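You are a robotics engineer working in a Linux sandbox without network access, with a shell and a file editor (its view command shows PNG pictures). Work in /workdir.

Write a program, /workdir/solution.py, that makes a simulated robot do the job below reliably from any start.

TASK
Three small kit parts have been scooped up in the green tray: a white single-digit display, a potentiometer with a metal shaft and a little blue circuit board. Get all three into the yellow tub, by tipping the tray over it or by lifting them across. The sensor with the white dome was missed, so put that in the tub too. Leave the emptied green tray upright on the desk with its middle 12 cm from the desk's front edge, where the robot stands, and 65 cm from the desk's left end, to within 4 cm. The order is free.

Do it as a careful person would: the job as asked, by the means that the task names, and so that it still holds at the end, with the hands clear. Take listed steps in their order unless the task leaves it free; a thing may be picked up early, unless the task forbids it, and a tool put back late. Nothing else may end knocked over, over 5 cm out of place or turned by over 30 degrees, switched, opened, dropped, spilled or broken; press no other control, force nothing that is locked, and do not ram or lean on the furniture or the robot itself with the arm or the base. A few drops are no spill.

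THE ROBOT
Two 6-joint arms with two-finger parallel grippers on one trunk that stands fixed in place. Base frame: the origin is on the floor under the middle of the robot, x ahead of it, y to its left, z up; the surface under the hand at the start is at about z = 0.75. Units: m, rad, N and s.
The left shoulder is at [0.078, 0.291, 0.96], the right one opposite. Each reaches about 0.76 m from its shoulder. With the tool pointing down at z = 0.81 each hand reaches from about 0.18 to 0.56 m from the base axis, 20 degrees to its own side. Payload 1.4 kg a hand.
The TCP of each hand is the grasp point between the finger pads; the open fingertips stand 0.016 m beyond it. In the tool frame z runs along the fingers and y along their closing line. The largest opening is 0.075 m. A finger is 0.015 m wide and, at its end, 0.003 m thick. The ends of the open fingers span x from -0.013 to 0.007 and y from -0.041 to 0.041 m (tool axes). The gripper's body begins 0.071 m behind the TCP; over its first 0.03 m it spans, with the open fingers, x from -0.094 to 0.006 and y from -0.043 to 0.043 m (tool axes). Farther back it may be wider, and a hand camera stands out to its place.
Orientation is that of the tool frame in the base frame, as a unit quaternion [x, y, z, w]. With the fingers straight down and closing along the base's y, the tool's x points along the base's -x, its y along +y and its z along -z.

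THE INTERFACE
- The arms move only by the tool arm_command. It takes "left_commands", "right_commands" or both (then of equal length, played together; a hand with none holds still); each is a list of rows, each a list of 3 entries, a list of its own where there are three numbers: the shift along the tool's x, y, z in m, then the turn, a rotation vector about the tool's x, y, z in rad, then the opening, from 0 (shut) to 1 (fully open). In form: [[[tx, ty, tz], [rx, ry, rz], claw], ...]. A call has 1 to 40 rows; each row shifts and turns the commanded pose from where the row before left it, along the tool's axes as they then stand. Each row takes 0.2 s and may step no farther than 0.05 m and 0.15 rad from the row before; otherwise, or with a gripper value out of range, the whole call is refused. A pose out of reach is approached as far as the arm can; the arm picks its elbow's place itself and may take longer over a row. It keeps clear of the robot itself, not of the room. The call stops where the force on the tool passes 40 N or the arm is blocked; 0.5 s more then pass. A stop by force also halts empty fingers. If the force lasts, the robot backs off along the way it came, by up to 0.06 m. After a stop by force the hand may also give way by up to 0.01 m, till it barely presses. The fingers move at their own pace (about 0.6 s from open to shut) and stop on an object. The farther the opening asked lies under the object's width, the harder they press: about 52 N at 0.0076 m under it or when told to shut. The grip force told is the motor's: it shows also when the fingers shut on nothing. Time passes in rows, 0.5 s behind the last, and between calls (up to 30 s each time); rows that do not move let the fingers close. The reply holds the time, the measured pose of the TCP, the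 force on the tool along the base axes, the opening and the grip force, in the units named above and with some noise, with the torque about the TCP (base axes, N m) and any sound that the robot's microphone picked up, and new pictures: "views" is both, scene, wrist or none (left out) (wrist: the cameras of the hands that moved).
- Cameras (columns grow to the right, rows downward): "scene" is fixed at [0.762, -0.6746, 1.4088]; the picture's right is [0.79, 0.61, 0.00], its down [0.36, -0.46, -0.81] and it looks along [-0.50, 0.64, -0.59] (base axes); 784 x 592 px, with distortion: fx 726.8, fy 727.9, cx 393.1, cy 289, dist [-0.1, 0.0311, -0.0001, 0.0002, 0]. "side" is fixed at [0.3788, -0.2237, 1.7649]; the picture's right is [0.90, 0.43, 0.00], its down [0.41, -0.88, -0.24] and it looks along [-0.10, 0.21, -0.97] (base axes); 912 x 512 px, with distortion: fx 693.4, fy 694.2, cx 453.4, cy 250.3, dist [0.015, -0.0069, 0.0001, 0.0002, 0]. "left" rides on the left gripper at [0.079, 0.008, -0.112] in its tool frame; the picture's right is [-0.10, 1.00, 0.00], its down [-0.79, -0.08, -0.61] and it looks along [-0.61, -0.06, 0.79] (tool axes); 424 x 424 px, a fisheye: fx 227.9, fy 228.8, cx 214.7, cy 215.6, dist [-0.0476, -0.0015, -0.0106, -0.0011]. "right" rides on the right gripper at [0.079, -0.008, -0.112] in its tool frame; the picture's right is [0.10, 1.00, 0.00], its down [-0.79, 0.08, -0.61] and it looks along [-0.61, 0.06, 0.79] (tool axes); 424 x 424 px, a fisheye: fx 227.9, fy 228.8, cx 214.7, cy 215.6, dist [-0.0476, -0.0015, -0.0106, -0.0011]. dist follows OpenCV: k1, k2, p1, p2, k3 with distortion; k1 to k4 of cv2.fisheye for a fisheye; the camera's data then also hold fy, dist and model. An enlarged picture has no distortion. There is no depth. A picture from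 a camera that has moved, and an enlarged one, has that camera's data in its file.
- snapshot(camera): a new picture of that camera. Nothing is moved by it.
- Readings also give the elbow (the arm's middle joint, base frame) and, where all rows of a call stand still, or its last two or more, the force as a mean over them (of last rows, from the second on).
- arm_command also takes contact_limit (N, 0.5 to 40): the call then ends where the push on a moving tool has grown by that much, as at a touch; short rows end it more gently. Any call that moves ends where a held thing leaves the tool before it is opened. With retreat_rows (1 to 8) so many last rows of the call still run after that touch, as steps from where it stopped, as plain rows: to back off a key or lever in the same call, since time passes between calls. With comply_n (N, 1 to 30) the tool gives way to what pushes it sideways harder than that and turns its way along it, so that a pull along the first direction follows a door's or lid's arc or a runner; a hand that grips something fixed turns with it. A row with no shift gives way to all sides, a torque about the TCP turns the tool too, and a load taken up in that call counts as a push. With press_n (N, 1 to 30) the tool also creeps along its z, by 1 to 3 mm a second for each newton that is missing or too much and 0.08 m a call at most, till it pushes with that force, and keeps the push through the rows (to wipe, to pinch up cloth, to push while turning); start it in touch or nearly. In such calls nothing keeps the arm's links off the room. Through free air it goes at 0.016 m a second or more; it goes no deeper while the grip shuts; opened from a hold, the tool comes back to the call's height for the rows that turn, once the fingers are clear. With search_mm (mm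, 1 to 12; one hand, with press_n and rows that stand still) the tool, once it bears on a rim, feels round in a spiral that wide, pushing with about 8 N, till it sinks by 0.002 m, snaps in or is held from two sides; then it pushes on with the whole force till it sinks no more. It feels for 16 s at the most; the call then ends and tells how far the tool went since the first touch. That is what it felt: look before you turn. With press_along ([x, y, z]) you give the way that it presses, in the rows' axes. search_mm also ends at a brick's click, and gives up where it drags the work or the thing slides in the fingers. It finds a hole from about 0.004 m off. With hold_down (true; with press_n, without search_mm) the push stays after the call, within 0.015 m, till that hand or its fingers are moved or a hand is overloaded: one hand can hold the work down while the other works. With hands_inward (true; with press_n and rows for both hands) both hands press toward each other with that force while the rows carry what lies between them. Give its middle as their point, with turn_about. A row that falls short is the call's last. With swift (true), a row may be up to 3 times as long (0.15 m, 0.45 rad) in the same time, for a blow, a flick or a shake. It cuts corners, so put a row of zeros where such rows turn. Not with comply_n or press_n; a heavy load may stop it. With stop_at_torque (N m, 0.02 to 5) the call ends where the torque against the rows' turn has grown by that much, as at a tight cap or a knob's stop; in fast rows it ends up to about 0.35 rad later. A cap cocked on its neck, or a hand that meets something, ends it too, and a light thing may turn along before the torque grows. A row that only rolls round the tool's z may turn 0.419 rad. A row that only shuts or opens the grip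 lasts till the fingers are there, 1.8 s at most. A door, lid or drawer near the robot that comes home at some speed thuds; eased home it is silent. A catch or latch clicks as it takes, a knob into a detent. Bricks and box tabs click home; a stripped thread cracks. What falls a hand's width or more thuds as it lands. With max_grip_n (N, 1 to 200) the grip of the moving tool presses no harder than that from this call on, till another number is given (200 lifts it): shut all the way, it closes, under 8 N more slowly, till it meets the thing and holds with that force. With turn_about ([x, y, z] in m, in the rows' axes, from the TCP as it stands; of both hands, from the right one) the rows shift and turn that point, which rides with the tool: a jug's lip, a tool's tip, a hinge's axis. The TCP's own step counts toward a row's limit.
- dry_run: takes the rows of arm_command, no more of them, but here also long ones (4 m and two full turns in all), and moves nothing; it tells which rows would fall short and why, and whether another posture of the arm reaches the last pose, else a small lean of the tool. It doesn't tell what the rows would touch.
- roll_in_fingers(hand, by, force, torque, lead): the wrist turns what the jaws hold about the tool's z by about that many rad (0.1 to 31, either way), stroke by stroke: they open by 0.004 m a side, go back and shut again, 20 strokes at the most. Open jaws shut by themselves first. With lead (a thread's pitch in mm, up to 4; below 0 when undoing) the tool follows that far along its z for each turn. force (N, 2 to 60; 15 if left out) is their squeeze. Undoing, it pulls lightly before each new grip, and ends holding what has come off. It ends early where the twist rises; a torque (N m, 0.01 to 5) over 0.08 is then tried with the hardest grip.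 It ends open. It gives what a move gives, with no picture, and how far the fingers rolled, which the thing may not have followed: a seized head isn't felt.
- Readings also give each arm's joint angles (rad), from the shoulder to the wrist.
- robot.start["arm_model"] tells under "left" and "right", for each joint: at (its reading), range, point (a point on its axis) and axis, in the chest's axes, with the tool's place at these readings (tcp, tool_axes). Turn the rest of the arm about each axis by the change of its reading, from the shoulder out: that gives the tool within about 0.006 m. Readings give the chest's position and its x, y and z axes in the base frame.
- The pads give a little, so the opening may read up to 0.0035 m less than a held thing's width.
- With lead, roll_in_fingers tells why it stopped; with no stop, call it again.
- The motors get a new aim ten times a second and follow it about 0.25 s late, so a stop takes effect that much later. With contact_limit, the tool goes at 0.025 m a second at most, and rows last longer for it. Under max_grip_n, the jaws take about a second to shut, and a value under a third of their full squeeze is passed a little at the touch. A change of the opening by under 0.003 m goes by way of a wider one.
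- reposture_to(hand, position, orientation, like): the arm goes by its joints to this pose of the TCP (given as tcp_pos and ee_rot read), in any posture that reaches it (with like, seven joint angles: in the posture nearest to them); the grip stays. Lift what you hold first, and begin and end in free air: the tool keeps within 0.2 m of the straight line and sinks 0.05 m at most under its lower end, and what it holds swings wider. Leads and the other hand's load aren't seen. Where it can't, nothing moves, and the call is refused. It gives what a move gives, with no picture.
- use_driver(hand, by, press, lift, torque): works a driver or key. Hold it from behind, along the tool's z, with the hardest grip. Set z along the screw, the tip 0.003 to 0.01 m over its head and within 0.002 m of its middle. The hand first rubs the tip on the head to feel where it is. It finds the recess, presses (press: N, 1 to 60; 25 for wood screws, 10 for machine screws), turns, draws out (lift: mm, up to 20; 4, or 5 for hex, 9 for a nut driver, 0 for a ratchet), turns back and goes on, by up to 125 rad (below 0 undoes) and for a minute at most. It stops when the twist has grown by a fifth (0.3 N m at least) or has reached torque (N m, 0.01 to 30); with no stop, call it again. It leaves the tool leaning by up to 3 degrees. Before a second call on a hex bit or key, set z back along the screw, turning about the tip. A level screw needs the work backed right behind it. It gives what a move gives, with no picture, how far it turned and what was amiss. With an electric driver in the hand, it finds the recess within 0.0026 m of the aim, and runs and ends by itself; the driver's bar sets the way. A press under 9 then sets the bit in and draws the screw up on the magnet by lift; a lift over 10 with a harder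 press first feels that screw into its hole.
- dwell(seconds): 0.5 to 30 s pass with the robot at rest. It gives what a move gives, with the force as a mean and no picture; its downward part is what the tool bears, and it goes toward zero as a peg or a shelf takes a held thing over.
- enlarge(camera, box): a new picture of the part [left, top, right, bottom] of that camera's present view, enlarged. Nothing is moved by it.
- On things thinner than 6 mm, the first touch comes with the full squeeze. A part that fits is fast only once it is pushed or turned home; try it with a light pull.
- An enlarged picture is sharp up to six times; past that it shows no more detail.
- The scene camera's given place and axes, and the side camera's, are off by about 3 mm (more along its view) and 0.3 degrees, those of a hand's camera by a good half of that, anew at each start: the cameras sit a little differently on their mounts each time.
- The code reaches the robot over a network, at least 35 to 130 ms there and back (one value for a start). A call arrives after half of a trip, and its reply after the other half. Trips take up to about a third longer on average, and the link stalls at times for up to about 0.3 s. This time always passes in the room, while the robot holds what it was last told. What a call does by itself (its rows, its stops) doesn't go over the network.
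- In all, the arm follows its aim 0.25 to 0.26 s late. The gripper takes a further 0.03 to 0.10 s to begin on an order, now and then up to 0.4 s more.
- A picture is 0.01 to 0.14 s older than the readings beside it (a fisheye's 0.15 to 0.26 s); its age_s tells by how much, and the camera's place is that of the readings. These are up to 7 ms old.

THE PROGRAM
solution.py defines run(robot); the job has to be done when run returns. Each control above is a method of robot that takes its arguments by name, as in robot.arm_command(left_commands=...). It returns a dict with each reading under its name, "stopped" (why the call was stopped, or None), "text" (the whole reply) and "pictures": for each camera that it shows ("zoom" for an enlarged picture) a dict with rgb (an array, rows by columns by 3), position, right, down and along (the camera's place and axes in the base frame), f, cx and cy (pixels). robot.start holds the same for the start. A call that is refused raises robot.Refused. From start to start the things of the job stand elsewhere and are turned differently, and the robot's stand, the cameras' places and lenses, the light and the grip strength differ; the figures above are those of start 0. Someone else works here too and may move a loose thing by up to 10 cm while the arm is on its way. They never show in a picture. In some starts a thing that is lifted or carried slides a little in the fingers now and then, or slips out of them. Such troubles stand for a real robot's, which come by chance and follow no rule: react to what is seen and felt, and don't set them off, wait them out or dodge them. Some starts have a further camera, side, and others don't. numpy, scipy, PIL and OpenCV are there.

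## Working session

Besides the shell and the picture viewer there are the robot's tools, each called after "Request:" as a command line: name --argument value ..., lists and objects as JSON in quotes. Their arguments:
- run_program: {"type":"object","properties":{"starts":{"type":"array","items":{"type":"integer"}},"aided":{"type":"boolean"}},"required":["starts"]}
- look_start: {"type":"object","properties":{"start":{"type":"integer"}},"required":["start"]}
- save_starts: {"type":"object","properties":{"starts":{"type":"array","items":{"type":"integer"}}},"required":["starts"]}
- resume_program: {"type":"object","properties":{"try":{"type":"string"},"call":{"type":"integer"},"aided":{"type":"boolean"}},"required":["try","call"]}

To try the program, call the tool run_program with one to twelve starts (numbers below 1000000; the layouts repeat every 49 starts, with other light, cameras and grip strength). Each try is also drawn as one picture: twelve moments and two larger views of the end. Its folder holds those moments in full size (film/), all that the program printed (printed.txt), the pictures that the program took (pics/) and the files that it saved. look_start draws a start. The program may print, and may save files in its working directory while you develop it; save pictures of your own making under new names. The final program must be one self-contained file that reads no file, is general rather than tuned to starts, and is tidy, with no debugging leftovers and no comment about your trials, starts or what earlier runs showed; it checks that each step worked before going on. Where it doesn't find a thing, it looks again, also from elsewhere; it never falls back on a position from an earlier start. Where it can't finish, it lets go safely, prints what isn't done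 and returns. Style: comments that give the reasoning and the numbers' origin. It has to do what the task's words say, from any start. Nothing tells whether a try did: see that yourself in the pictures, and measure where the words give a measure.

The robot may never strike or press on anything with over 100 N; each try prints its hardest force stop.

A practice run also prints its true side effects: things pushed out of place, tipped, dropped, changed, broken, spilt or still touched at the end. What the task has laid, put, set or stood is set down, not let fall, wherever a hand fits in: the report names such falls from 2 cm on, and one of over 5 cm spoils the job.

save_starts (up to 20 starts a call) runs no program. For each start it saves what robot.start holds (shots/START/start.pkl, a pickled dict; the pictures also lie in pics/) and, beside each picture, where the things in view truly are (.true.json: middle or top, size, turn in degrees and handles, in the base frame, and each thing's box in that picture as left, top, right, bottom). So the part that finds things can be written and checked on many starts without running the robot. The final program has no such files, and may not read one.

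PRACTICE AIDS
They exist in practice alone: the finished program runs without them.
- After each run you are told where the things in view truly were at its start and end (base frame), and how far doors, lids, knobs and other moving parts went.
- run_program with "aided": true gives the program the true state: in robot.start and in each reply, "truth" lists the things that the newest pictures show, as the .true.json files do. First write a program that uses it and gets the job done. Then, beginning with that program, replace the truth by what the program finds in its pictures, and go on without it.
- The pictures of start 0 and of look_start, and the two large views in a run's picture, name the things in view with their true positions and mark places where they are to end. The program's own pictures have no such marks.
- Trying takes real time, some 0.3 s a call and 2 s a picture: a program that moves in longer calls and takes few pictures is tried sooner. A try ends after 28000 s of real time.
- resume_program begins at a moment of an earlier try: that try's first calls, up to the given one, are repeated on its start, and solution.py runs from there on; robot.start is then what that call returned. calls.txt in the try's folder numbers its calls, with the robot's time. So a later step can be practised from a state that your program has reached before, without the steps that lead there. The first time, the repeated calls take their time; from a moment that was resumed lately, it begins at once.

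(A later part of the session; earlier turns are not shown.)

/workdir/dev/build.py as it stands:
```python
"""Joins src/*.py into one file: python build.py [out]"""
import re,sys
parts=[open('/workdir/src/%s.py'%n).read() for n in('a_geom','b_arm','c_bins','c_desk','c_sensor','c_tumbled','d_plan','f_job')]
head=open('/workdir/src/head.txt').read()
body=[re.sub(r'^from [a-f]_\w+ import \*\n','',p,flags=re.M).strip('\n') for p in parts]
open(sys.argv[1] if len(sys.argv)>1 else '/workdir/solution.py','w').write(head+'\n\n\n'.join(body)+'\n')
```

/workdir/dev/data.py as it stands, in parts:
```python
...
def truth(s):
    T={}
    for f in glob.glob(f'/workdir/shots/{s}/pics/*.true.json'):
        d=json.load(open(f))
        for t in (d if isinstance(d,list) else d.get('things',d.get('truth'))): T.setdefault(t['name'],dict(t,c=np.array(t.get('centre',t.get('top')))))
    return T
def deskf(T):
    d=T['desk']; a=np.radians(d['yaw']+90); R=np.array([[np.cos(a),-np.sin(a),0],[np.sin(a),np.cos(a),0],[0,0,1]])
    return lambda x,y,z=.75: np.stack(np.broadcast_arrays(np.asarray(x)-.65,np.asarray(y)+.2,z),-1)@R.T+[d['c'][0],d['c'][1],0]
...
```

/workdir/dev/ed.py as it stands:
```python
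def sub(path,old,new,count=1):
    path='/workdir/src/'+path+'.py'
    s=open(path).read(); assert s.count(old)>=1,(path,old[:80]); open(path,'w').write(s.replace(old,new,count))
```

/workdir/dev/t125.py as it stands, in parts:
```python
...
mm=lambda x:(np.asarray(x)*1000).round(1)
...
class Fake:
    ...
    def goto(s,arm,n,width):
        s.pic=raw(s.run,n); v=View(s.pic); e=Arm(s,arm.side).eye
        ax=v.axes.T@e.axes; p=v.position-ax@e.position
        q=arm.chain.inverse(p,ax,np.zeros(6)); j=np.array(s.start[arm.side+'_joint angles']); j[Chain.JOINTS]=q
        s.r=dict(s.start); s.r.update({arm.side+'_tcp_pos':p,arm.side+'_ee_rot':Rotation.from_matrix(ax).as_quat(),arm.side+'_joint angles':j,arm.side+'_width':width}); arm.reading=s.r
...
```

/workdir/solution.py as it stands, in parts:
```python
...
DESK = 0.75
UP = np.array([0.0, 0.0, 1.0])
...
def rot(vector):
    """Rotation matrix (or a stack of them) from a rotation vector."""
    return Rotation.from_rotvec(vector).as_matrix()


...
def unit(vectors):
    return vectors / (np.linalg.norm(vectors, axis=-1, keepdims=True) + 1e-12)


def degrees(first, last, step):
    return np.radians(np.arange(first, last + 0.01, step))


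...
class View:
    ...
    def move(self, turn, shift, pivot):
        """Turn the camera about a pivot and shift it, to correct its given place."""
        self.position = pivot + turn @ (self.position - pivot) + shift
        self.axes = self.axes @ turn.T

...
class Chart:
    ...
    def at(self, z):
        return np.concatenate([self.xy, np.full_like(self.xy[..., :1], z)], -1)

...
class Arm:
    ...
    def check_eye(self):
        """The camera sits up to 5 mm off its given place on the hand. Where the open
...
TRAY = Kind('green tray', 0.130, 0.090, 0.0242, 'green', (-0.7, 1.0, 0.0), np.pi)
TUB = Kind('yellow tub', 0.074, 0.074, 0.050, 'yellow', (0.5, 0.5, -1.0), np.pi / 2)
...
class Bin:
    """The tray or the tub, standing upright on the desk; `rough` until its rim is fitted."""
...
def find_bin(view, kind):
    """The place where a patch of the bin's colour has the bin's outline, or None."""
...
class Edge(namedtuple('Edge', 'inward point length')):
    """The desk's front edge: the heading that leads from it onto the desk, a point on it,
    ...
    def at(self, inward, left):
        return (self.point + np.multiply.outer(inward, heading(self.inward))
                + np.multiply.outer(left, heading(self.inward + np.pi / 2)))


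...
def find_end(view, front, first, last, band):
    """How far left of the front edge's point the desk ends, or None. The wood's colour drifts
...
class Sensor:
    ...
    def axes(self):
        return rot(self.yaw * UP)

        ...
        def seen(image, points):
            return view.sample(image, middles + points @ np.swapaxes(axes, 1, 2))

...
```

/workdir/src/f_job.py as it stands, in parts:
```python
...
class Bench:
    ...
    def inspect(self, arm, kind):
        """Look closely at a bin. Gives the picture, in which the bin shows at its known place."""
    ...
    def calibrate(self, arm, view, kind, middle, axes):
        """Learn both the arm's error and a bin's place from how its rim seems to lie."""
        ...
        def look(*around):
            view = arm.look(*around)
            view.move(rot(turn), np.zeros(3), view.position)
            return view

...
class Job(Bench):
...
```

```bash
cd /workdir/dev; python - <<'E'
from ed import sub
sub('f_job','''        # True fits agree to 6 mm in height and 2 degrees in tilt. If they do not, the rim was
        # mistaken before, when less of it was asked for, and the arm is learnt anew.
        if abs(middle[2] - DESK - kind.height) > 0.01 or axes[2, 2] < np.cos(np.radians(4)):
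            arm.sightings = []
''','')
sub('f_job','''            # It takes most of the rim to tell a tilt of the hand from a shift of the bin.
            if share > (0.7 if arm.sightings else 0.5):
''','''            # It takes most of the rim to tell a tilt of the hand from a shift of the bin; only
            # the first fit may do with half. True fits agree to 6 mm in height and 2 degrees
            # in tilt, so a good second fit that is far off shows that the first was false.
            agrees = abs(shift[2]) < 0.01 and np.linalg.norm(turned[:2]) < np.radians(4)
            if share > 0.7 and not agrees and len(arm.sightings) == 1:
                arm.sightings = []
            if share > 0.7 and agrees or share > 0.5 and not arm.sightings:
''')
E
cat > t133.py <<'E'
from t125 import *
import f_job
F=Fake('065_start5061',5061); J=Job(F); arm=J.arms[0]
B={TRAY:Bin(TRAY,[.462,-.1612],np.radians(-45.2)),TUB:Bin(TUB,[.2023,-.1624],np.radians(132))}; J.bins=dict(B); J.surveyed=dict(B)
F.goto(arm,'017_zoom',.075); arm.check_eye()
F.goto(arm,'036_left',.075); J.bins[TRAY]=find_bin(arm.look(),TRAY)
F.goto(arm,'040_zoom',.075); v=arm.look(J.bins[TRAY].middle,.1)
J.calibrate(arm,v,TRAY,np.array([.475,-.188,.766]),rot(np.radians([-2.3,-2.7,-1.7]))@Bin(TRAY,[0,0],np.radians(135)).axes); print(np.degrees(arm.error[:6]).round(1),mm(arm.error[6:]))
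J.look_from_above=lambda *a:None
F.goto(arm,'046_zoom',.075); J.inspect(arm,TUB); print(len(arm.sightings),np.degrees(arm.error[:6]).round(1),mm(arm.error[6:]),J.bins[TUB].middle); J.bins=dict(B)
T=truth(5061); D=deskf(T); a=np.radians(-45); front=Edge(np.radians(-45.5),np.array([.2987,.005,.75]),.6)
for n,w,z in(('103_left','105_left','107_zoom'),('111_left','113_left','115_zoom')):
    F.goto(arm,n,.004); eye=arm.look(); seen=find_bin(eye,TRAY); turn=np.cross(*unit(np.array([seen.middle,J.bins[TRAY].middle])-eye.position))
    def lk(n,*ar): F.goto(arm,n,.004); v=arm.look(*ar); v.move(rot(turn),np.zeros(3),v.position); return v
    e=find_end(lk(w),front,.15,1.2,.018); e2=find_end(lk(z,front.at(.1,e),.13),front,e-.06,e+.06,.009); print(np.degrees(np.linalg.norm(turn)).round(1),'end',e,e2,mm((front.at(.12,(e2 or e)+.01-.65)-D(.28,.1))@rot(UP*a)))
E
python t133.py; cd ..; python dev/build.py; python /tmp/unused.py; python -c "import solution; print('ok')"; awk 'length>120' solution.py; diff /tmp/final_065.py solution.py
```

```text
[-0.5 -0.8 -0.1  4.3  0.1  1.1] [-1.7  6.4  8.8]
1 [-0.8  0.6  0.5  3.4  0.1  1.1] [ 5.3  2.3 -2.2] [ 0.2015 -0.1628  0.8   ]
1.7 end 0.6480000000000005 0.6210000000000006 [-2.5 -4.9  0. ]
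1.5 end 0.6210000000000004 0.6240000000000004 [-2.5 -1.9  0. ]
[]
ok
786c786,789
<     tilts = [(0, 0)] if level else [(0, 0), (1, 0), (-1, 0), (0, 1), (0, -1)]
---
>     # A hand is mostly about 4 degrees off. A desk that seems tilted like that also meets the
>     # line of sight nearer or farther, so each start is moved along that line to suit.
>     sight = guess.middle - view.position
>     tilts = 0.07 * heading(np.arctan2(sight[1], sight[0]) + np.radians([90, -90, 0, 180, 45, -45, 135, -135]))
788,789c791,792
<     for tilt in tilts:
<         rim.motion = np.r_[0.08 * np.array(tilt), np.zeros(4)]
---
>     for tilt in [np.zeros(3), *([] if level else tilts)]:
>         rim.motion = np.r_[tilt, sight * (sight[2] / (sight @ rot(tilt)[:, 2]) - 1)]
1860,1861c1863,1869
<             # It takes most of the rim to tell a tilt of the hand from a shift of the bin.
<             if share > (0.7 if arm.sightings else 0.5):
---
>             # It takes most of the rim to tell a tilt of the hand from a shift of the bin; only
>             # the first fit may do with half. True fits agree to 6 mm in height and 2 degrees
>             # in tilt, so a good second fit that is far off shows that the first was false.
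>             agrees = abs(shift[2]) < 0.01 and np.linalg.norm(turned[:2]) < np.radians(4)
>             if share > 0.7 and not agrees and len(arm.sightings) == 1:
>                 arm.sightings = []
>             if share > 0.7 and agrees or share > 0.5 and not arm.sightings:
1871c1879,1881
<         known, yaw = self.bins[kind], np.arctan2(axes[1, 0], axes[0, 0])
---
>         # The first bearings are taken from the fixed cameras, not from the hand's own search.
>         known = self.bins[kind] if arm.sightings else self.surveyed.get(kind, self.bins[kind])
>         yaw = np.arctan2(axes[1, 0], axes[0, 0])
2345c2355,2356
<         if tub.outside(place) < -0.008 and (place[2] < tub.middle[2] + 0.005 or filled > self.filled + 3e-4):
---
>         between_walls = place[2] < tub.middle[2] + 0.005 and tub.outside(place) < 0
>         if between_walls or tub.outside(place) < -0.008 and filled > self.filled + 3e-4:
```

```bash
cd /workdir; cp solution.py /tmp/final_067.py; rm -rf /tmp/src_067; cp -r src /tmp/src_067; python -c "print([6027+l for l in (14,13,16,28,20,26,37,22,41,44,2,29)], 6027%49)"
```

```text
[6041, 6040, 6043, 6055, 6047, 6053, 6064, 6049, 6068, 6071, 6029, 6056] 0
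```

Request:
run_program --starts '[6041,6040,6043,6055,6047,6053,6064,6049,6068,6071,6029,6056]' --aided false

```text
start 6041: the program ran to its end; ended at 383 s after 219 calls; force stops 0; side effects: none; picture: runs/068_start6041/film.png
truly, at the start (base frame, m): motion sensor middle [0.468, -0.478, 0.764], turned -79.0 degrees; spent cell tub top [0.202, -0.167, 0.752], turned 132.0 degrees; motor driver board middle [0.485, -0.203, 0.76], turned -135.0 degrees; single-digit display middle [0.44, -0.161, 0.759], turned -135.0 degrees; potentiometer middle [0.467, -0.178, 0.762], turned -135.0 degrees; parts tray middle [0.461, -0.164, 0.763], turned -45.0 degrees; desk middle [0.424, -0.566, 0.375], turned -135.0 degrees; spent cell tub middle [0.202, -0.167, 0.775], turned 132.0 degrees; sealed character display pack middle [0.293, -0.455, 0.761], turned -45.0 degrees; sealed controller board pack middle [0.407, -0.421, 0.76], turned -45.0 degrees; sealed diode pack middle [0.356, -0.496, 0.758], turned -45.0 degrees; ultrasonic sensor middle [0.38, -0.463, 0.759], turned -150.0 degrees; jumper wire middle [0.463, -0.363, 0.755], turned -45.0 degrees; jumper wire middle [0.468, -0.364, 0.755], turned -45.0 degrees; remote hash key middle [0.235, -0.549, 0.759], slid to -0.0 (shut 0.0, open 0.0); rainbow ribbon cable middle [0.495, -0.378, 0.766], turned -45.0 degrees
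truly, at the end (base frame, m): motion sensor middle [0.188, -0.175, 0.768], turned -93.0 degrees; spent cell tub top [0.202, -0.166, 0.752], turned 132.0 degrees; motor driver board middle [0.205, -0.176, 0.758], turned 91.0 degrees; single-digit display middle [0.203, -0.158, 0.758], turned -90.0 degrees; potentiometer middle [0.207, -0.134, 0.76], turned 148.0 degrees; parts tray middle [0.366, -0.108, 0.762], turned -45.0 degrees; desk middle [0.424, -0.566, 0.375], turned -135.0 degrees; sealed character display pack middle [0.293, -0.455, 0.761], turned -45.0 degrees; sleeved remote control middle [0.23, -0.575, 0.756], turned 147.0 degrees; zip bag with a servo middle [0.322, -0.559, 0.76], turned -45.0 degrees; sealed diode pack middle [0.356, -0.496, 0.758], turned -45.0 degrees; zip bag with a motor middle [0.281, -0.616, 0.76], turned -45.0 degrees; propeller middle [0.375, -0.527, 0.757], turned -45.0 degrees; ultrasonic sensor middle [0.38, -0.463, 0.759], turned -150.0 degrees; sealed controller board pack middle [0.407, -0.421, 0.76], turned -45.0 degrees; breadboard middle [0.353, -0.645, 0.766], turned -52.0 degrees
truly, parts that move: remote hash key slides from 0 (shut) to 0 (open) mm: -0 at the start, -0 to -0 on the way, -0 at the end; remote nine key slides from 0 (shut) to 0 (open) mm: -0 at the start, -0 to -0 on the way, -0 at the end; remote zero key slides from 0 (shut) to 0 (open) mm: -0 at the start, -0 to -0 on the way, -0 at the end; remote six key slides from 0 (shut) to 0 (open) mm: -0 at the start, -0 to -0 on the way, -0 at the end; remote eight key slides from 0 (shut) to 0 (open) mm: -0 at the start, -0 to -0 on the way, -0 at the end; remote star key slides from 0 (shut) to 0 (open) mm: -0 at the start, -0 to -0 on the way, -0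 at the end; remote five key slides from 0 (shut) to 0 (open) mm: -0 at the start, -0 to -0 on the way, -0 at the end; remote three key slides from 0 (shut) to 0 (open) mm: -0 at the start, -0 to -0 on the way, -0 at the end
Done.

start 6040: the program ran to its end; ended at 355 s after 211 calls; force stops 0; side effects: none; picture: runs/068_start6040/film.png
truly, at the start (base frame, m): motion sensor middle [0.669, -0.057, 0.764], turned -34.0 degrees; spent cell tub top [0.349, -0.055, 0.752], turned -28.0 degrees; motor driver board middle [0.487, 0.15, 0.76], turned -90.0 degrees; single-digit display middle [0.425, 0.147, 0.759], turned -90.0 degrees; potentiometer middle [0.456, 0.155, 0.762], turned -90.0 degrees; parts tray middle [0.442, 0.16, 0.763], turned 0.0 degrees; desk middle [0.7, -0.15, 0.375], turned -90.0 degrees; potentiometer shaft middle [0.468, 0.15, 0.762], turned to 0.0 degrees (shut 0.0, open 300.0); spent cell tub middle [0.349, -0.055, 0.775], turned -28.0 degrees; remote right key middle [0.565, -0.32, 0.759], slid to -0.0 (shut 0.0, open 0.0); remote three key middle [0.561, -0.302, 0.759], slid to -0.0 (shut 0.0, open 0.0); remote six key middle [0.559, -0.292, 0.759], slid to -0.0 (shut 0.0, open 0.0); left kit box clip middle [0.607, 0.311, 0.766], turned to 80.0 degrees (shut 0.0, open 80.0); remote nine key middle [0.556, -0.282, 0.759], slid to -0.0 (shut 0.0, open 0.0); remote up key middle [0.578, -0.328, 0.759], slid to -0.0 (shut 0.0, open 0.0); remote hash key middle [0.554, -0.273, 0.759], slid to -0.0 (shut 0.0, open 0.0)
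truly, at the end (base frame, m): motion sensor middle [0.342, -0.074, 0.764], turned -30.0 degrees; spent cell tub top [0.35, -0.057, 0.752], turned -28.0 degrees; motor driver board middle [0.359, -0.042, 0.758], turned 155.0 degrees; single-digit display middle [0.332, -0.048, 0.758], turned -118.0 degrees; potentiometer middle [0.379, -0.057, 0.762], turned -99.0 degrees; parts tray middle [0.336, 0.154, 0.762], turned 0.0 degrees; desk middle [0.7, -0.15, 0.375], turned -90.0 degrees; speed knob middle [0.545, -0.706, 0.782], turned to 0.0 degrees (shut 0.0, open 270.0); remote right key middle [0.565, -0.32, 0.759], slid to -0.0 (shut 0.0, open 0.0); remote three key middle [0.561, -0.302, 0.759], slid to -0.0 (shut 0.0, open 0.0); fan rig middle [0.57, -0.66, 0.783], turned -90.0 degrees; fresh alkaline cell middle [0.607, -0.44, 0.761], turned -90.0 degrees; remote six key middle [0.559, -0.292, 0.759], slid to -0.0 (shut 0.0, open 0.0); remote up key middle [0.578, -0.328, 0.759], slid to -0.0 (shut 0.0, open 0.0); pliers middle [0.542, 0.71, 0.758], turned -98.0 degrees; remote nine key middle [0.556, -0.282, 0.759], slid to -0.0 (shut 0.0, open 0.0)
truly, parts that move: potentiometer shaft turns from 0 (shut) to 300 (open) degrees: 0 at the start, 0 to 0 on the way, 0 at the end; remote right key slides from 0 (shut) to 0 (open) mm: -0 at the start, -0 to -0 on the way, -0 at the end; remote three key slides from 0 (shut) to 0 (open) mm: -0 at the start, -0 to -0 on the way, -0 at the end; remote six key slides from 0 (shut) to 0 (open) mm: -0 at the start, -0 to -0 on the way, -0 at the end; left kit box clip turns from 0 (shut) to 80 (open) degrees: 80 at the start, 80 to 80 on the way, 80 at the end; remote nine key slides from 0 (shut) to 0 (open) mm: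 -0 at the start, -0 to -0 on the way, -0 at the end; remote up key slides from 0 (shut) to 0 (open) mm: -0 at the start, -0 to -0 on the way, -0 at the end; remote hash key slides from 0 (shut) to 0 (open) mm: -0 at the start, -0 to -0 on the way, -0 at the end
Done.

start 6043: the program ran to its end; ended at 416 s after 230 calls; force stops 0; side effects: none; picture: runs/068_start6043/film.png
truly, at the start (base frame, m): motion sensor middle [0.397, -0.478, 0.764], turned -79.0 degrees; spent cell tub top [0.208, -0.157, 0.752], turned -94.0 degrees; motor driver board middle [0.415, -0.203, 0.76], turned -135.0 degrees; single-digit display middle [0.369, -0.161, 0.759], turned -135.0 degrees; potentiometer middle [0.397, -0.178, 0.762], turned -135.0 degrees; parts tray middle [0.391, -0.164, 0.763], turned -45.0 degrees; desk middle [0.354, -0.566, 0.375], turned -135.0 degrees; sealed character display pack middle [0.222, -0.455, 0.761], turned -45.0 degrees; sealed controller board pack middle [0.337, -0.421, 0.76], turned -45.0 degrees; ultrasonic sensor middle [0.309, -0.463, 0.759], turned -150.0 degrees; sealed diode pack middle [0.285, -0.496, 0.758], turned -45.0 degrees; rainbow ribbon cable middle [0.424, -0.378, 0.766], turned -45.0 degrees; jumper wire middle [0.392, -0.363, 0.755], turned -45.0 degrees; propeller middle [0.305, -0.527, 0.757], turned -45.0 degrees; jumper wire middle [0.398, -0.364, 0.755], turned -45.0 degrees; zip bag with a servo middle [0.251, -0.559, 0.76], turned -45.0 degrees
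truly, at the end (base frame, m): motion sensor middle [0.193, -0.133, 0.763], turned 94.0 degrees; spent cell tub top [0.208, -0.157, 0.752], turned -94.0 degrees; motor driver board middle [0.218, -0.159, 0.758], turned 116.0 degrees; single-digit display middle [0.184, -0.157, 0.758], turned 83.0 degrees; potentiometer middle [0.216, -0.156, 0.768], turned -153.0 degrees; parts tray middle [0.301, -0.088, 0.762], turned -45.0 degrees; desk middle [0.354, -0.566, 0.375], turned -135.0 degrees; sealed character display pack middle [0.222, -0.455, 0.761], turned -45.0 degrees; sealed diode pack middle [0.285, -0.496, 0.758], turned -45.0 degrees; zip bag with a servo middle [0.251, -0.559, 0.76], turned -45.0 degrees; ultrasonic sensor middle [0.309, -0.463, 0.759], turned -150.0 degrees; propeller middle [0.305, -0.527, 0.757], turned -45.0 degrees; sleeved remote control middle [0.16, -0.575, 0.756], turned 147.0 degrees; zip bag with a motor middle [0.21, -0.616, 0.76], turned -45.0 degrees; sealed controller board pack middle [0.337, -0.421, 0.76], turned -45.0 degrees; black battery lead middle [0.358, -0.542, 0.755]
truly, parts that move: remote nine key slides from 0 (shut) to 0 (open) mm: -0 at the start, -0 to -0 on the way, -0 at the end; remote six key slides from 0 (shut) to 0 (open) mm: -0 at the start, -0 to -0 on the way, -0 at the end; remote two key slides from 0 (shut) to 0 (open) mm: -0 at the start, -0 to -0 on the way, -0 at the end; remote one key slides from 0 (shut) to 0 (open) mm: -0 at the start, -0 to -0 on the way, -0 at the end; potentiometer shaft turns from 0 (shut) to 300 (open) degrees: 0 at the start, 0 to 0.1 on the way, 0.1 at the end; kit box lid turns from 0 (shut) to 186 (open) degrees: 186 at the start, 186 to 186 on the way, 186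 at the end; contact spring slides from 0 (shut) to 8 (open) mm: -0 at the start, -0 to -0 on the way, -0 at the end; space key slides from 0 (shut) to 4 (open) mm: -0 at the start, -0 to -0 on the way, -0 at the end
Done.

start 6055: the program ran to its end; ended at 356 s after 205 calls; force stops 0; side effects: none; picture: runs/068_start6055/film.png
truly, at the start (base frame, m): motion sensor middle [0.433, -0.514, 0.764], turned -79.0 degrees; spent cell tub top [0.229, -0.219, 0.752], turned -128.0 degrees; motor driver board middle [0.45, -0.238, 0.76], turned -135.0 degrees; single-digit display middle [0.404, -0.196, 0.759], turned -135.0 degrees; potentiometer middle [0.432, -0.213, 0.762], turned -135.0 degrees; parts tray middle [0.426, -0.2, 0.763], turned -45.0 degrees; desk middle [0.389, -0.601, 0.375], turned -135.0 degrees; sleeved remote control middle [0.195, -0.61, 0.756], turned 147.0 degrees; sealed character display pack middle [0.258, -0.49, 0.761], turned -45.0 degrees; zip bag with a servo middle [0.286, -0.595, 0.76], turned -45.0 degrees; zip bag with a motor middle [0.246, -0.651, 0.76], turned -45.0 degrees; sealed diode pack middle [0.321, -0.532, 0.758], turned -45.0 degrees; propeller middle [0.34, -0.563, 0.757], turned -45.0 degrees; ultrasonic sensor middle [0.345, -0.498, 0.759], turned -150.0 degrees; breadboard middle [0.318, -0.68, 0.766], turned -52.0 degrees; fresh alkaline cell middle [0.119, -0.741, 0.761], turned -135.0 degrees
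truly, at the end (base frame, m): motion sensor middle [0.233, -0.209, 0.77], turned -40.0 degrees; spent cell tub top [0.229, -0.22, 0.752], turned -128.0 degrees; motor driver board middle [0.225, -0.217, 0.758], turned 56.0 degrees; single-digit display middle [0.199, -0.219, 0.759], turned -92.0 degrees; potentiometer middle [0.239, -0.244, 0.762], turned -167.0 degrees; parts tray middle [0.332, -0.132, 0.762], turned -44.0 degrees; desk middle [0.389, -0.601, 0.375], turned -135.0 degrees; sealed character display pack middle [0.258, -0.49, 0.761], turned -45.0 degrees; sealed diode pack middle [0.321, -0.532, 0.758], turned -45.0 degrees; zip bag with a servo middle [0.286, -0.595, 0.76], turned -45.0 degrees; ultrasonic sensor middle [0.345, -0.498, 0.759], turned -150.0 degrees; sleeved remote control middle [0.195, -0.61, 0.756], turned 147.0 degrees; propeller middle [0.34, -0.563, 0.757], turned -45.0 degrees; sealed controller board pack middle [0.372, -0.456, 0.76], turned -45.0 degrees; zip bag with a motor middle [0.246, -0.651, 0.76], turned -45.0 degrees; black battery lead middle [0.394, -0.578, 0.755]
truly, parts that move: potentiometer shaft turns from 0 (shut) to 300 (open) degrees: 0 at the start, 0 to 0 on the way, 0 at the end; remote zero key slides from 0 (shut) to 0 (open) mm: -0 at the start, -0 to -0 on the way, -0 at the end; remote star key slides from 0 (shut) to 0 (open) mm: -0 at the start, -0 to -0 on the way, -0 at the end; remote eight key slides from 0 (shut) to 0 (open) mm: -0 at the start, -0 to -0 on the way, -0 at the end; remote seven key slides from 0 (shut) to 0 (open) mm: -0 at the start, -0 to -0 on the way, -0 at the end; remote five key slides from 0 (shut) to 0 (open) mm: -0 at the start, -0 to -0 on the way, -0 at the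 end; kit box lid turns from 0 (shut) to 186 (open) degrees: 186 at the start, 186 to 186 on the way, 186 at the end; left kit box clip turns from 0 (shut) to 80 (open) degrees: 80 at the start, 80 to 80 on the way, 80 at the end
Done.

start 6047: the program ran to its end; ended at 340 s after 210 calls; force stops 0; side effects: none; picture: runs/068_start6047/film.png
truly, at the start (base frame, m): motion sensor middle [0.645, -0.301, 0.764], turned -79.0 degrees; spent cell tub top [0.381, 0.019, 0.752], turned 53.0 degrees; motor driver board middle [0.662, -0.026, 0.76], turned -135.0 degrees; single-digit display middle [0.617, 0.016, 0.759], turned -135.0 degrees; potentiometer middle [0.644, -0.001, 0.762], turned -135.0 degrees; parts tray middle [0.638, 0.013, 0.763], turned -45.0 degrees; desk middle [0.601, -0.389, 0.375], turned -135.0 degrees; fresh alkaline cell middle [0.331, -0.528, 0.761], turned -135.0 degrees; fresh alkaline cell middle [0.343, -0.54, 0.761], turned -135.0 degrees; fresh alkaline cell middle [0.355, -0.552, 0.761], turned -135.0 degrees; spent cell tub middle [0.381, 0.019, 0.775], turned 53.0 degrees; fan rig switch middle [0.162, -0.614, 0.779], slid to 0.0 (shut 0.0, open 0.008); tray of fresh cells middle [0.361, -0.559, 0.76], turned -135.0 degrees; fresh alkaline cell middle [0.367, -0.565, 0.761], turned -135.0 degrees; remote up key middle [0.39, -0.429, 0.759], slid to -0.0 (shut 0.0, open 0.0); remote right key middle [0.386, -0.414, 0.759], slid to -0.0 (shut 0.0, open 0.0)
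truly, at the end (base frame, m): motion sensor middle [0.391, 0.031, 0.77], turned -45.0 degrees; spent cell tub top [0.381, 0.019, 0.752], turned 53.0 degrees; motor driver board middle [0.392, 0.025, 0.758], turned -132.0 degrees; single-digit display middle [0.365, 0.037, 0.758], turned -128.0 degrees; potentiometer middle [0.364, -0.002, 0.76], turned -36.0 degrees; parts tray middle [0.549, 0.088, 0.762], turned -45.0 degrees; desk middle [0.601, -0.389, 0.375], turned -135.0 degrees; fan rig switch middle [0.162, -0.614, 0.779], slid to 0.0 (shut 0.0, open 0.008); fresh alkaline cell middle [0.331, -0.528, 0.761], turned -135.0 degrees; fresh alkaline cell middle [0.343, -0.54, 0.761], turned -135.0 degrees; fan rig shaft middle [0.151, -0.68, 0.821], turned to 0.0 degrees (shut 0.0, open 360.0); fresh alkaline cell middle [0.355, -0.552, 0.761], turned -135.0 degrees; tray of fresh cells middle [0.361, -0.559, 0.76], turned -135.0 degrees; fresh alkaline cell middle [0.367, -0.565, 0.761], turned -135.0 degrees; fresh alkaline cell middle [0.379, -0.577, 0.761], turned -135.0 degrees; fan rig middle [0.149, -0.658, 0.783], turned -135.0 degrees
truly, parts that move: fan rig switch slides from 0 (shut) to 8 (open) mm: 0 at the start, 0 to 0 on the way, 0 at the end; remote up key slides from 0 (shut) to 0 (open) mm: -0 at the start, -0 to -0 on the way, -0 at the end; remote right key slides from 0 (shut) to 0 (open) mm: -0 at the start, -0 to -0 on the way, -0 at the end; remote ok key slides from 0 (shut) to 0 (open) mm: -0 at the start, -0 to -0 on the way, -0 at the end; fan rig shaft turns from 0 (shut) to 360 (open) degrees: 0 at the start, 0 to 0 on the way, 0 at the end; potentiometer shaft turns from 0 (shut) to 300 (open) degrees: 0 at the start, 0 to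 0 on the way, 0 at the end; kit box lid turns from 0 (shut) to 186 (open) degrees: 186 at the start, 186 to 186 on the way, 186 at the end; contact spring slides from 0 (shut) to 8 (open) mm: -0 at the start, -0 to -0 on the way, -0 at the end
Done.

start 6053: the program ran to its end; ended at 388 s after 235 calls; force stops 0; side effects: none; picture: runs/068_start6053/film.png
truly, at the start (base frame, m): motion sensor middle [0.719, -0.057, 0.764], turned -34.0 degrees; spent cell tub top [0.468, -0.116, 0.752], turned 48.0 degrees; motor driver board middle [0.537, 0.15, 0.76], turned -90.0 degrees; single-digit display middle [0.475, 0.147, 0.759], turned -90.0 degrees; potentiometer middle [0.506, 0.155, 0.762], turned -90.0 degrees; parts tray middle [0.492, 0.16, 0.763], turned 0.0 degrees; desk middle [0.75, -0.15, 0.375], turned -90.0 degrees; left kit box clip middle [0.657, 0.311, 0.766], turned to 80.0 degrees (shut 0.0, open 80.0); remote three key middle [0.611, -0.302, 0.759], slid to -0.0 (shut 0.0, open 0.0); remote six key middle [0.609, -0.292, 0.759], slid to -0.0 (shut 0.0, open 0.0); remote nine key middle [0.606, -0.282, 0.759], slid to -0.0 (shut 0.0, open 0.0); remote hash key middle [0.604, -0.273, 0.759], slid to -0.0 (shut 0.0, open 0.0); kit box lid middle [0.692, 0.214, 0.772], turned to 186.0 degrees (shut 0.0, open 186.0); fan rig switch middle [0.599, -0.62, 0.779], slid to 0.0 (shut 0.0, open 0.008); spent cell tub middle [0.468, -0.116, 0.775], turned 48.0 degrees; remote up key middle [0.628, -0.328, 0.759], slid to -0.0 (shut 0.0, open 0.0)
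truly, at the end (base frame, m): motion sensor middle [0.494, -0.11, 0.764], turned -170.0 degrees; spent cell tub top [0.469, -0.115, 0.752], turned 47.0 degrees; motor driver board middle [0.463, -0.113, 0.758], turned -158.0 degrees; single-digit display middle [0.481, -0.135, 0.758], turned -126.0 degrees; potentiometer middle [0.471, -0.108, 0.767], turned -83.0 degrees; parts tray middle [0.396, 0.152, 0.762], turned -1.0 degrees; desk middle [0.75, -0.15, 0.375], turned -90.0 degrees; fan rig switch middle [0.599, -0.62, 0.779], slid to 0.0 (shut 0.0, open 0.008)
truly, parts that move: left kit box clip turns from 0 (shut) to 80 (open) degrees: 80 at the start, 80 to 80 on the way, 80 at the end; remote three key slides from 0 (shut) to 0 (open) mm: -0 at the start, -0 to -0 on the way, -0 at the end; remote six key slides from 0 (shut) to 0 (open) mm: -0 at the start, -0 to -0 on the way, -0 at the end; remote nine key slides from 0 (shut) to 0 (open) mm: -0 at the start, -0 to -0 on the way, -0 at the end; remote hash key slides from 0 (shut) to 0 (open) mm: -0 at the start, -0 to -0 on the way, -0 at the end; kit box lid turns from 0 (shut) to 186 (open) degrees: 186 at the start, 186 to 186 on the way, 186 at the end; fan rig switch slides from 0 (shut) to 8 (open) mm: 0 at the start, 0 to 0 on the way, 0 at the end; remote up key slides from 0 (shut) to 0 (open) mm: -0 at the start, -0 to -0 on the way, -0 at the end
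Done.

start 6064: the program ran to its end; ended at 636 s after 402 calls; force stops 0; side effects: none; picture: runs/068_start6064/film.png
truly, at the start (base frame, m): motion sensor middle [0.619, -0.107, 0.764], turned -34.0 degrees; spent cell tub top [0.294, -0.111, 0.752], turned 91.0 degrees; motor driver board middle [0.437, 0.1, 0.76], turned -90.0 degrees; single-digit display middle [0.375, 0.097, 0.759], turned -90.0 degrees; potentiometer middle [0.406, 0.105, 0.762], turned -90.0 degrees; parts tray middle [0.392, 0.11, 0.763], turned 0.0 degrees; desk middle [0.65, -0.2, 0.375], turned -90.0 degrees; potentiometer shaft middle [0.418, 0.1, 0.762], turned to 0.0 degrees (shut 0.0, open 300.0); remote right key middle [0.515, -0.37, 0.759], slid to -0.0 (shut 0.0, open 0.0); remote three key middle [0.511, -0.352, 0.759], slid to -0.0 (shut 0.0, open 0.0); remote six key middle [0.509, -0.342, 0.759], slid to -0.0 (shut 0.0, open 0.0); remote nine key middle [0.506, -0.332, 0.759], slid to -0.0 (shut 0.0, open 0.0); remote hash key middle [0.504, -0.323, 0.759], slid to -0.0 (shut 0.0, open 0.0); remote up key middle [0.528, -0.378, 0.759], slid to -0.0 (shut 0.0, open 0.0); remote ok key middle [0.526, -0.368, 0.759], slid to -0.0 (shut 0.0, open 0.0); remote down key middle [0.523, -0.359, 0.759], slid to -0.0 (shut 0.0, open 0.0)
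truly, at the end (base frame, m): motion sensor middle [0.28, -0.113, 0.764], turned -89.0 degrees; spent cell tub top [0.295, -0.111, 0.752], turned 91.0 degrees; motor driver board middle [0.315, -0.122, 0.763], turned 102.0 degrees; single-digit display middle [0.293, -0.135, 0.758], turned -110.0 degrees; potentiometer middle [0.308, -0.1, 0.762], turned -143.0 degrees; parts tray middle [0.392, 0.11, 0.763], turned 0.0 degrees; desk middle [0.65, -0.2, 0.375], turned -90.0 degrees; remote right key middle [0.515, -0.37, 0.759], slid to -0.0 (shut 0.0, open 0.0); remote three key middle [0.511, -0.352, 0.759], slid to -0.0 (shut 0.0, open 0.0); pliers middle [0.492, 0.66, 0.758], turned -98.0 degrees; remote six key middle [0.509, -0.342, 0.759], slid to -0.0 (shut 0.0, open 0.0); remote nine key middle [0.506, -0.332, 0.759], slid to -0.0 (shut 0.0, open 0.0); remote up key middle [0.528, -0.378, 0.759], slid to -0.0 (shut 0.0, open 0.0); remote hash key middle [0.504, -0.323, 0.759], slid to -0.0 (shut 0.0, open 0.0); remote ok key middle [0.526, -0.368, 0.759], slid to -0.0 (shut 0.0, open 0.0); remote down key middle [0.523, -0.359, 0.759], slid to -0.0 (shut 0.0, open 0.0)
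truly, parts that move: potentiometer shaft turns from 0 (shut) to 300 (open) degrees: 0 at the start, 0 to 0 on the way, 0 at the end; remote right key slides from 0 (shut) to 0 (open) mm: -0 at the start, -0 to -0 on the way, -0 at the end; remote three key slides from 0 (shut) to 0 (open) mm: -0 at the start, -0 to -0 on the way, -0 at the end; remote six key slides from 0 (shut) to 0 (open) mm: -0 at the start, -0 to -0 on the way, -0 at the end; remote nine key slides from 0 (shut) to 0 (open) mm: -0 at the start, -0 to -0 on the way, -0 at the end; remote hash key slides from 0 (shut) to 0 (open) mm: -0 at the start, -0 to -0 on the way, -0 at the end; remote up key slides from 0 (shut) to 0 (open) mm: -0 at the start, -0 to -0 on the way, -0 at the end; remote ok key slides from 0 (shut) to 0 (open) mm: -0 at the start, -0 to -0 on the way, -0 at the end
  return _methods._mean(a, axis=axis, dtype=dtype,
  ret = ret.dtype.type(ret / rcount)
Trouble in find_goal: the desk's left end was not seen
Trouble in find_goal: the desk's left end was not seen
Trouble in find_goal: the desk's left end was not seen
Trouble in find_goal: the desk's left end was not seen
Trouble in find_goal: the desk's left end was not seen
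Not done: the tray is not at its place

start 6049: the program ran to its end; ended at 360 s after 215 calls; force stops 0; side effects: none; picture: runs/068_start6049/film.png
truly, at the start (base frame, m): motion sensor middle [0.669, -0.007, 0.764], turned -34.0 degrees; spent cell tub top [0.347, 0.085, 0.752], turned 135.0 degrees; motor driver board middle [0.487, 0.2, 0.76], turned -90.0 degrees; single-digit display middle [0.425, 0.197, 0.759], turned -90.0 degrees; potentiometer middle [0.456, 0.205, 0.762], turned -90.0 degrees; parts tray middle [0.443, 0.21, 0.763], turned 0.0 degrees; desk middle [0.7, -0.1, 0.375], turned -90.0 degrees; spent cell tub middle [0.347, 0.085, 0.775], turned 135.0 degrees; remote right key middle [0.565, -0.27, 0.759], slid to -0.0 (shut 0.0, open 0.0); fan rig switch middle [0.549, -0.57, 0.779], slid to 0.0 (shut 0.0, open 0.008); remote three key middle [0.561, -0.252, 0.759], slid to -0.0 (shut 0.0, open 0.0); remote six key middle [0.559, -0.242, 0.759], slid to -0.0 (shut 0.0, open 0.0); remote up key middle [0.579, -0.278, 0.759], slid to -0.0 (shut 0.0, open 0.0); remote nine key middle [0.556, -0.232, 0.759], slid to -0.0 (shut 0.0, open 0.0); remote ok key middle [0.576, -0.268, 0.759], slid to -0.0 (shut 0.0, open 0.0); remote down key middle [0.574, -0.259, 0.759], slid to -0.0 (shut 0.0, open 0.0)
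truly, at the end (base frame, m): motion sensor middle [0.363, 0.101, 0.77], turned -50.0 degrees; spent cell tub top [0.348, 0.083, 0.752], turned 135.0 degrees; motor driver board middle [0.361, 0.066, 0.766], turned -135.0 degrees; single-digit display middle [0.336, 0.093, 0.758], turned -142.0 degrees; potentiometer middle [0.355, 0.081, 0.76], turned -142.0 degrees; parts tray middle [0.36, 0.209, 0.762], turned -1.0 degrees; desk middle [0.7, -0.1, 0.375], turned -90.0 degrees; fan rig switch middle [0.549, -0.57, 0.779], slid to 0.0 (shut 0.0, open 0.008); speed knob middle [0.545, -0.656, 0.782], turned to 0.0 degrees (shut 0.0, open 270.0); fan rig shaft middle [0.588, -0.624, 0.821], turned to 0.0 degrees (shut 0.0, open 360.0); fan rig middle [0.57, -0.61, 0.783], turned -90.0 degrees; fresh alkaline cell middle [0.607, -0.39, 0.761], turned -90.0 degrees; cell tester test button middle [0.528, -0.757, 0.773], slid to -0.0 (shut 0.0, open 0.002)
truly, parts that move: remote right key slides from 0 (shut) to 0 (open) mm: -0 at the start, -0 to -0 on the way, -0 at the end; fan rig switch slides from 0 (shut) to 8 (open) mm: 0 at the start, 0 to 0 on the way, 0 at the end; remote three key slides from 0 (shut) to 0 (open) mm: -0 at the start, -0 to -0 on the way, -0 at the end; remote six key slides from 0 (shut) to 0 (open) mm: -0 at the start, -0 to -0 on the way, -0 at the end; remote up key slides from 0 (shut) to 0 (open) mm: -0 at the start, -0 to -0 on the way, -0 at the end; remote nine key slides from 0 (shut) to 0 (open) mm: -0 at the start, -0 to -0 on the way, -0 at the end; remote ok key slides from 0 (shut) to 0 (open) mm: -0 at the start, -0 to -0 on the way, -0 at the end; remote down key slides from 0 (shut) to 0 (open) mm: -0 at the start,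 -0 to -0 on the way, -0 at the end
Done.

start 6068: the program ran to its end; ended at 387 s after 219 calls; force stops 0; side effects: none; picture: runs/068_start6068/film.png
truly, at the start (base frame, m): motion sensor middle [0.468, -0.478, 0.764], turned -79.0 degrees; spent cell tub top [0.202, -0.214, 0.752], turned -116.0 degrees; motor driver board middle [0.485, -0.203, 0.76], turned -135.0 degrees; single-digit display middle [0.44, -0.161, 0.759], turned -135.0 degrees; potentiometer middle [0.467, -0.178, 0.762], turned -135.0 degrees; parts tray middle [0.461, -0.164, 0.763], turned -45.0 degrees; desk middle [0.424, -0.566, 0.375], turned -135.0 degrees; spent cell tub middle [0.202, -0.214, 0.775], turned -116.0 degrees; sealed character display pack middle [0.293, -0.455, 0.761], turned -45.0 degrees; sealed controller board pack middle [0.407, -0.421, 0.76], turned -45.0 degrees; sealed diode pack middle [0.356, -0.496, 0.758], turned -45.0 degrees; ultrasonic sensor middle [0.38, -0.463, 0.759], turned -150.0 degrees; jumper wire middle [0.463, -0.363, 0.755], turned -45.0 degrees; jumper wire middle [0.468, -0.364, 0.755], turned -45.0 degrees; rainbow ribbon cable middle [0.495, -0.378, 0.766], turned -45.0 degrees; remote star key middle [0.253, -0.562, 0.759], slid to -0.0 (shut 0.0, open 0.0)
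truly, at the end (base frame, m): motion sensor middle [0.187, -0.217, 0.768], turned -86.0 degrees; spent cell tub top [0.202, -0.214, 0.752], turned -116.0 degrees; motor driver board middle [0.219, -0.213, 0.758], turned 76.0 degrees; single-digit display middle [0.187, -0.211, 0.758], turned -96.0 degrees; potentiometer middle [0.194, -0.238, 0.759], turned 154.0 degrees; parts tray middle [0.376, -0.093, 0.762], turned -44.0 degrees; desk middle [0.424, -0.566, 0.375], turned -135.0 degrees; sealed character display pack middle [0.293, -0.455, 0.761], turned -45.0 degrees; sleeved remote control middle [0.23, -0.575, 0.756], turned 147.0 degrees; zip bag with a servo middle [0.322, -0.559, 0.76], turned -45.0 degrees; zip bag with a motor middle [0.281, -0.616, 0.76], turned -45.0 degrees; sealed diode pack middle [0.356, -0.496, 0.758], turned -45.0 degrees; propeller middle [0.375, -0.527, 0.757], turned -45.0 degrees; ultrasonic sensor middle [0.38, -0.463, 0.759], turned -150.0 degrees; breadboard middle [0.353, -0.645, 0.766], turned -52.0 degrees; sealed controller board pack middle [0.407, -0.421, 0.76], turned -45.0 degrees
truly, parts that move: remote star key slides from 0 (shut) to 0 (open) mm: -0 at the start, -0 to -0 on the way, -0 at the end; kit box lid turns from 0 (shut) to 186 (open) degrees: 186 at the start, 186 to 186 on the way, 186 at the end; potentiometer shaft turns from 0 (shut) to 300 (open) degrees: 0 at the start, 0 to 0 on the way, 0 at the end; remote five key slides from 0 (shut) to 0 (open) mm: -0 at the start, -0 to -0 on the way, -0 at the end; remote seven key slides from 0 (shut) to 0 (open) mm: -0 at the start, -0 to -0 on the way, -0 at the end; remote two key slides from 0 (shut) to 0 (open) mm: -0 at the start, -0 to -0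 on the way, -0 at the end; remote four key slides from 0 (shut) to 0 (open) mm: -0 at the start, -0 to -0 on the way, -0 at the end; remote one key slides from 0 (shut) to 0 (open) mm: -0 at the start, -0 to -0 on the way, -0 at the end
Trouble in begin: the left hand did not get where it was sent
Done.

start 6071: the program ran to its end; ended at 351 s after 213 calls; force stops 0; side effects: none; picture: runs/068_start6071/film.png
truly, at the start (base frame, m): motion sensor middle [0.669, -0.107, 0.764], turned -34.0 degrees; spent cell tub top [0.418, -0.09, 0.752], turned 177.0 degrees; motor driver board middle [0.487, 0.1, 0.76], turned -90.0 degrees; single-digit display middle [0.425, 0.097, 0.759], turned -90.0 degrees; potentiometer middle [0.456, 0.105, 0.762], turned -90.0 degrees; parts tray middle [0.442, 0.11, 0.763], turned 0.0 degrees; desk middle [0.7, -0.2, 0.375], turned -90.0 degrees; potentiometer shaft middle [0.468, 0.1, 0.762], turned to 0.0 degrees (shut 0.0, open 300.0); spent cell tub middle [0.418, -0.09, 0.775], turned 177.0 degrees; remote three key middle [0.561, -0.352, 0.759], slid to -0.0 (shut 0.0, open 0.0); remote right key middle [0.565, -0.37, 0.759], slid to -0.0 (shut 0.0, open 0.0); remote six key middle [0.559, -0.342, 0.759], slid to -0.0 (shut 0.0, open 0.0); remote nine key middle [0.556, -0.332, 0.759], slid to -0.0 (shut 0.0, open 0.0); remote hash key middle [0.554, -0.322, 0.759], slid to -0.0 (shut 0.0, open 0.0); remote down key middle [0.574, -0.359, 0.759], slid to -0.0 (shut 0.0, open 0.0); remote ok key middle [0.576, -0.368, 0.759], slid to -0.0 (shut 0.0, open 0.0)
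truly, at the end (base frame, m): motion sensor middle [0.415, -0.105, 0.765], turned -12.0 degrees; spent cell tub top [0.419, -0.09, 0.752], turned 178.0 degrees; motor driver board middle [0.422, -0.075, 0.758], turned 174.0 degrees; single-digit display middle [0.444, -0.093, 0.758], turned -94.0 degrees; potentiometer middle [0.437, -0.107, 0.76], turned -141.0 degrees; parts tray middle [0.339, 0.092, 0.762], turned -1.0 degrees; desk middle [0.7, -0.2, 0.375], turned -90.0 degrees; fan rig switch middle [0.549, -0.67, 0.779], slid to 0.0 (shut 0.0, open 0.008); remote right key middle [0.565, -0.37, 0.759], slid to -0.0 (shut 0.0, open 0.0); remote three key middle [0.561, -0.352, 0.759], slid to -0.0 (shut 0.0, open 0.0); remote six key middle [0.559, -0.342, 0.759], slid to -0.0 (shut 0.0, open 0.0); remote nine key middle [0.556, -0.332, 0.759], slid to -0.0 (shut 0.0, open 0.0); pliers middle [0.542, 0.66, 0.758], turned -98.0 degrees; remote hash key middle [0.554, -0.322, 0.759], slid to -0.0 (shut 0.0, open 0.0); remote up key middle [0.579, -0.378, 0.759], slid to -0.0 (shut 0.0, open 0.0); remote ok key middle [0.576, -0.368, 0.759], slid to -0.0 (shut 0.0, open 0.0)
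truly, parts that move: potentiometer shaft turns from 0 (shut) to 300 (open) degrees: 0 at the start, 0 to 0 on the way, 0 at the end; remote three key slides from 0 (shut) to 0 (open) mm: -0 at the start, -0 to -0 on the way, -0 at the end; remote right key slides from 0 (shut) to 0 (open) mm: -0 at the start, -0 to -0 on the way, -0 at the end; remote six key slides from 0 (shut) to 0 (open) mm: -0 at the start, -0 to -0 on the way, -0 at the end; remote nine key slides from 0 (shut) to 0 (open) mm: -0 at the start, -0 to -0 on the way, -0 at the end; remote hash key slides from 0 (shut) to 0 (open) mm: -0 at the start, -0 to -0 on the way, -0 at the end; remote down key slides from 0 (shut) to 0 (open) mm: -0 at the start, -0 to -0 on the way, -0 at the end; remote ok key slides from 0 (shut) to 0 (open) mm: -0 at the start, -0 to -0 on the way, -0 at the end
Done.

start 6029: the program ran to its end; ended at 346 s after 213 calls; force stops 0; side effects: none; picture: runs/068_start6029/film.png
truly, at the start (base frame, m): motion sensor middle [0.619, -0.107, 0.764], turned -34.0 degrees; spent cell tub top [0.349, -0.062, 0.752], turned -136.0 degrees; motor driver board middle [0.437, 0.1, 0.76], turned -90.0 degrees; single-digit display middle [0.375, 0.097, 0.759], turned -90.0 degrees; potentiometer middle [0.406, 0.105, 0.762], turned -90.0 degrees; parts tray middle [0.392, 0.11, 0.763], turned 0.0 degrees; desk middle [0.65, -0.2, 0.375], turned -90.0 degrees; potentiometer shaft middle [0.418, 0.1, 0.762], turned to 0.0 degrees (shut 0.0, open 300.0); remote five key middle [0.519, -0.34, 0.759], slid to -0.0 (shut 0.0, open 0.0); sleeved remote control middle [0.519, -0.344, 0.756], turned -168.0 degrees; remote zero key middle [0.515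, -0.321, 0.759], slid to -0.0 (shut 0.0, open 0.0); kit box lid middle [0.592, 0.164, 0.772], turned to 186.0 degrees (shut 0.0, open 186.0); fresh alkaline cell middle [0.557, -0.49, 0.761], turned -90.0 degrees; spent cell tub middle [0.349, -0.062, 0.775], turned -136.0 degrees; sealed character display pack middle [0.479, -0.215, 0.761], turned 0.0 degrees; fresh alkaline cell middle [0.574, -0.49, 0.761], turned -90.0 degrees
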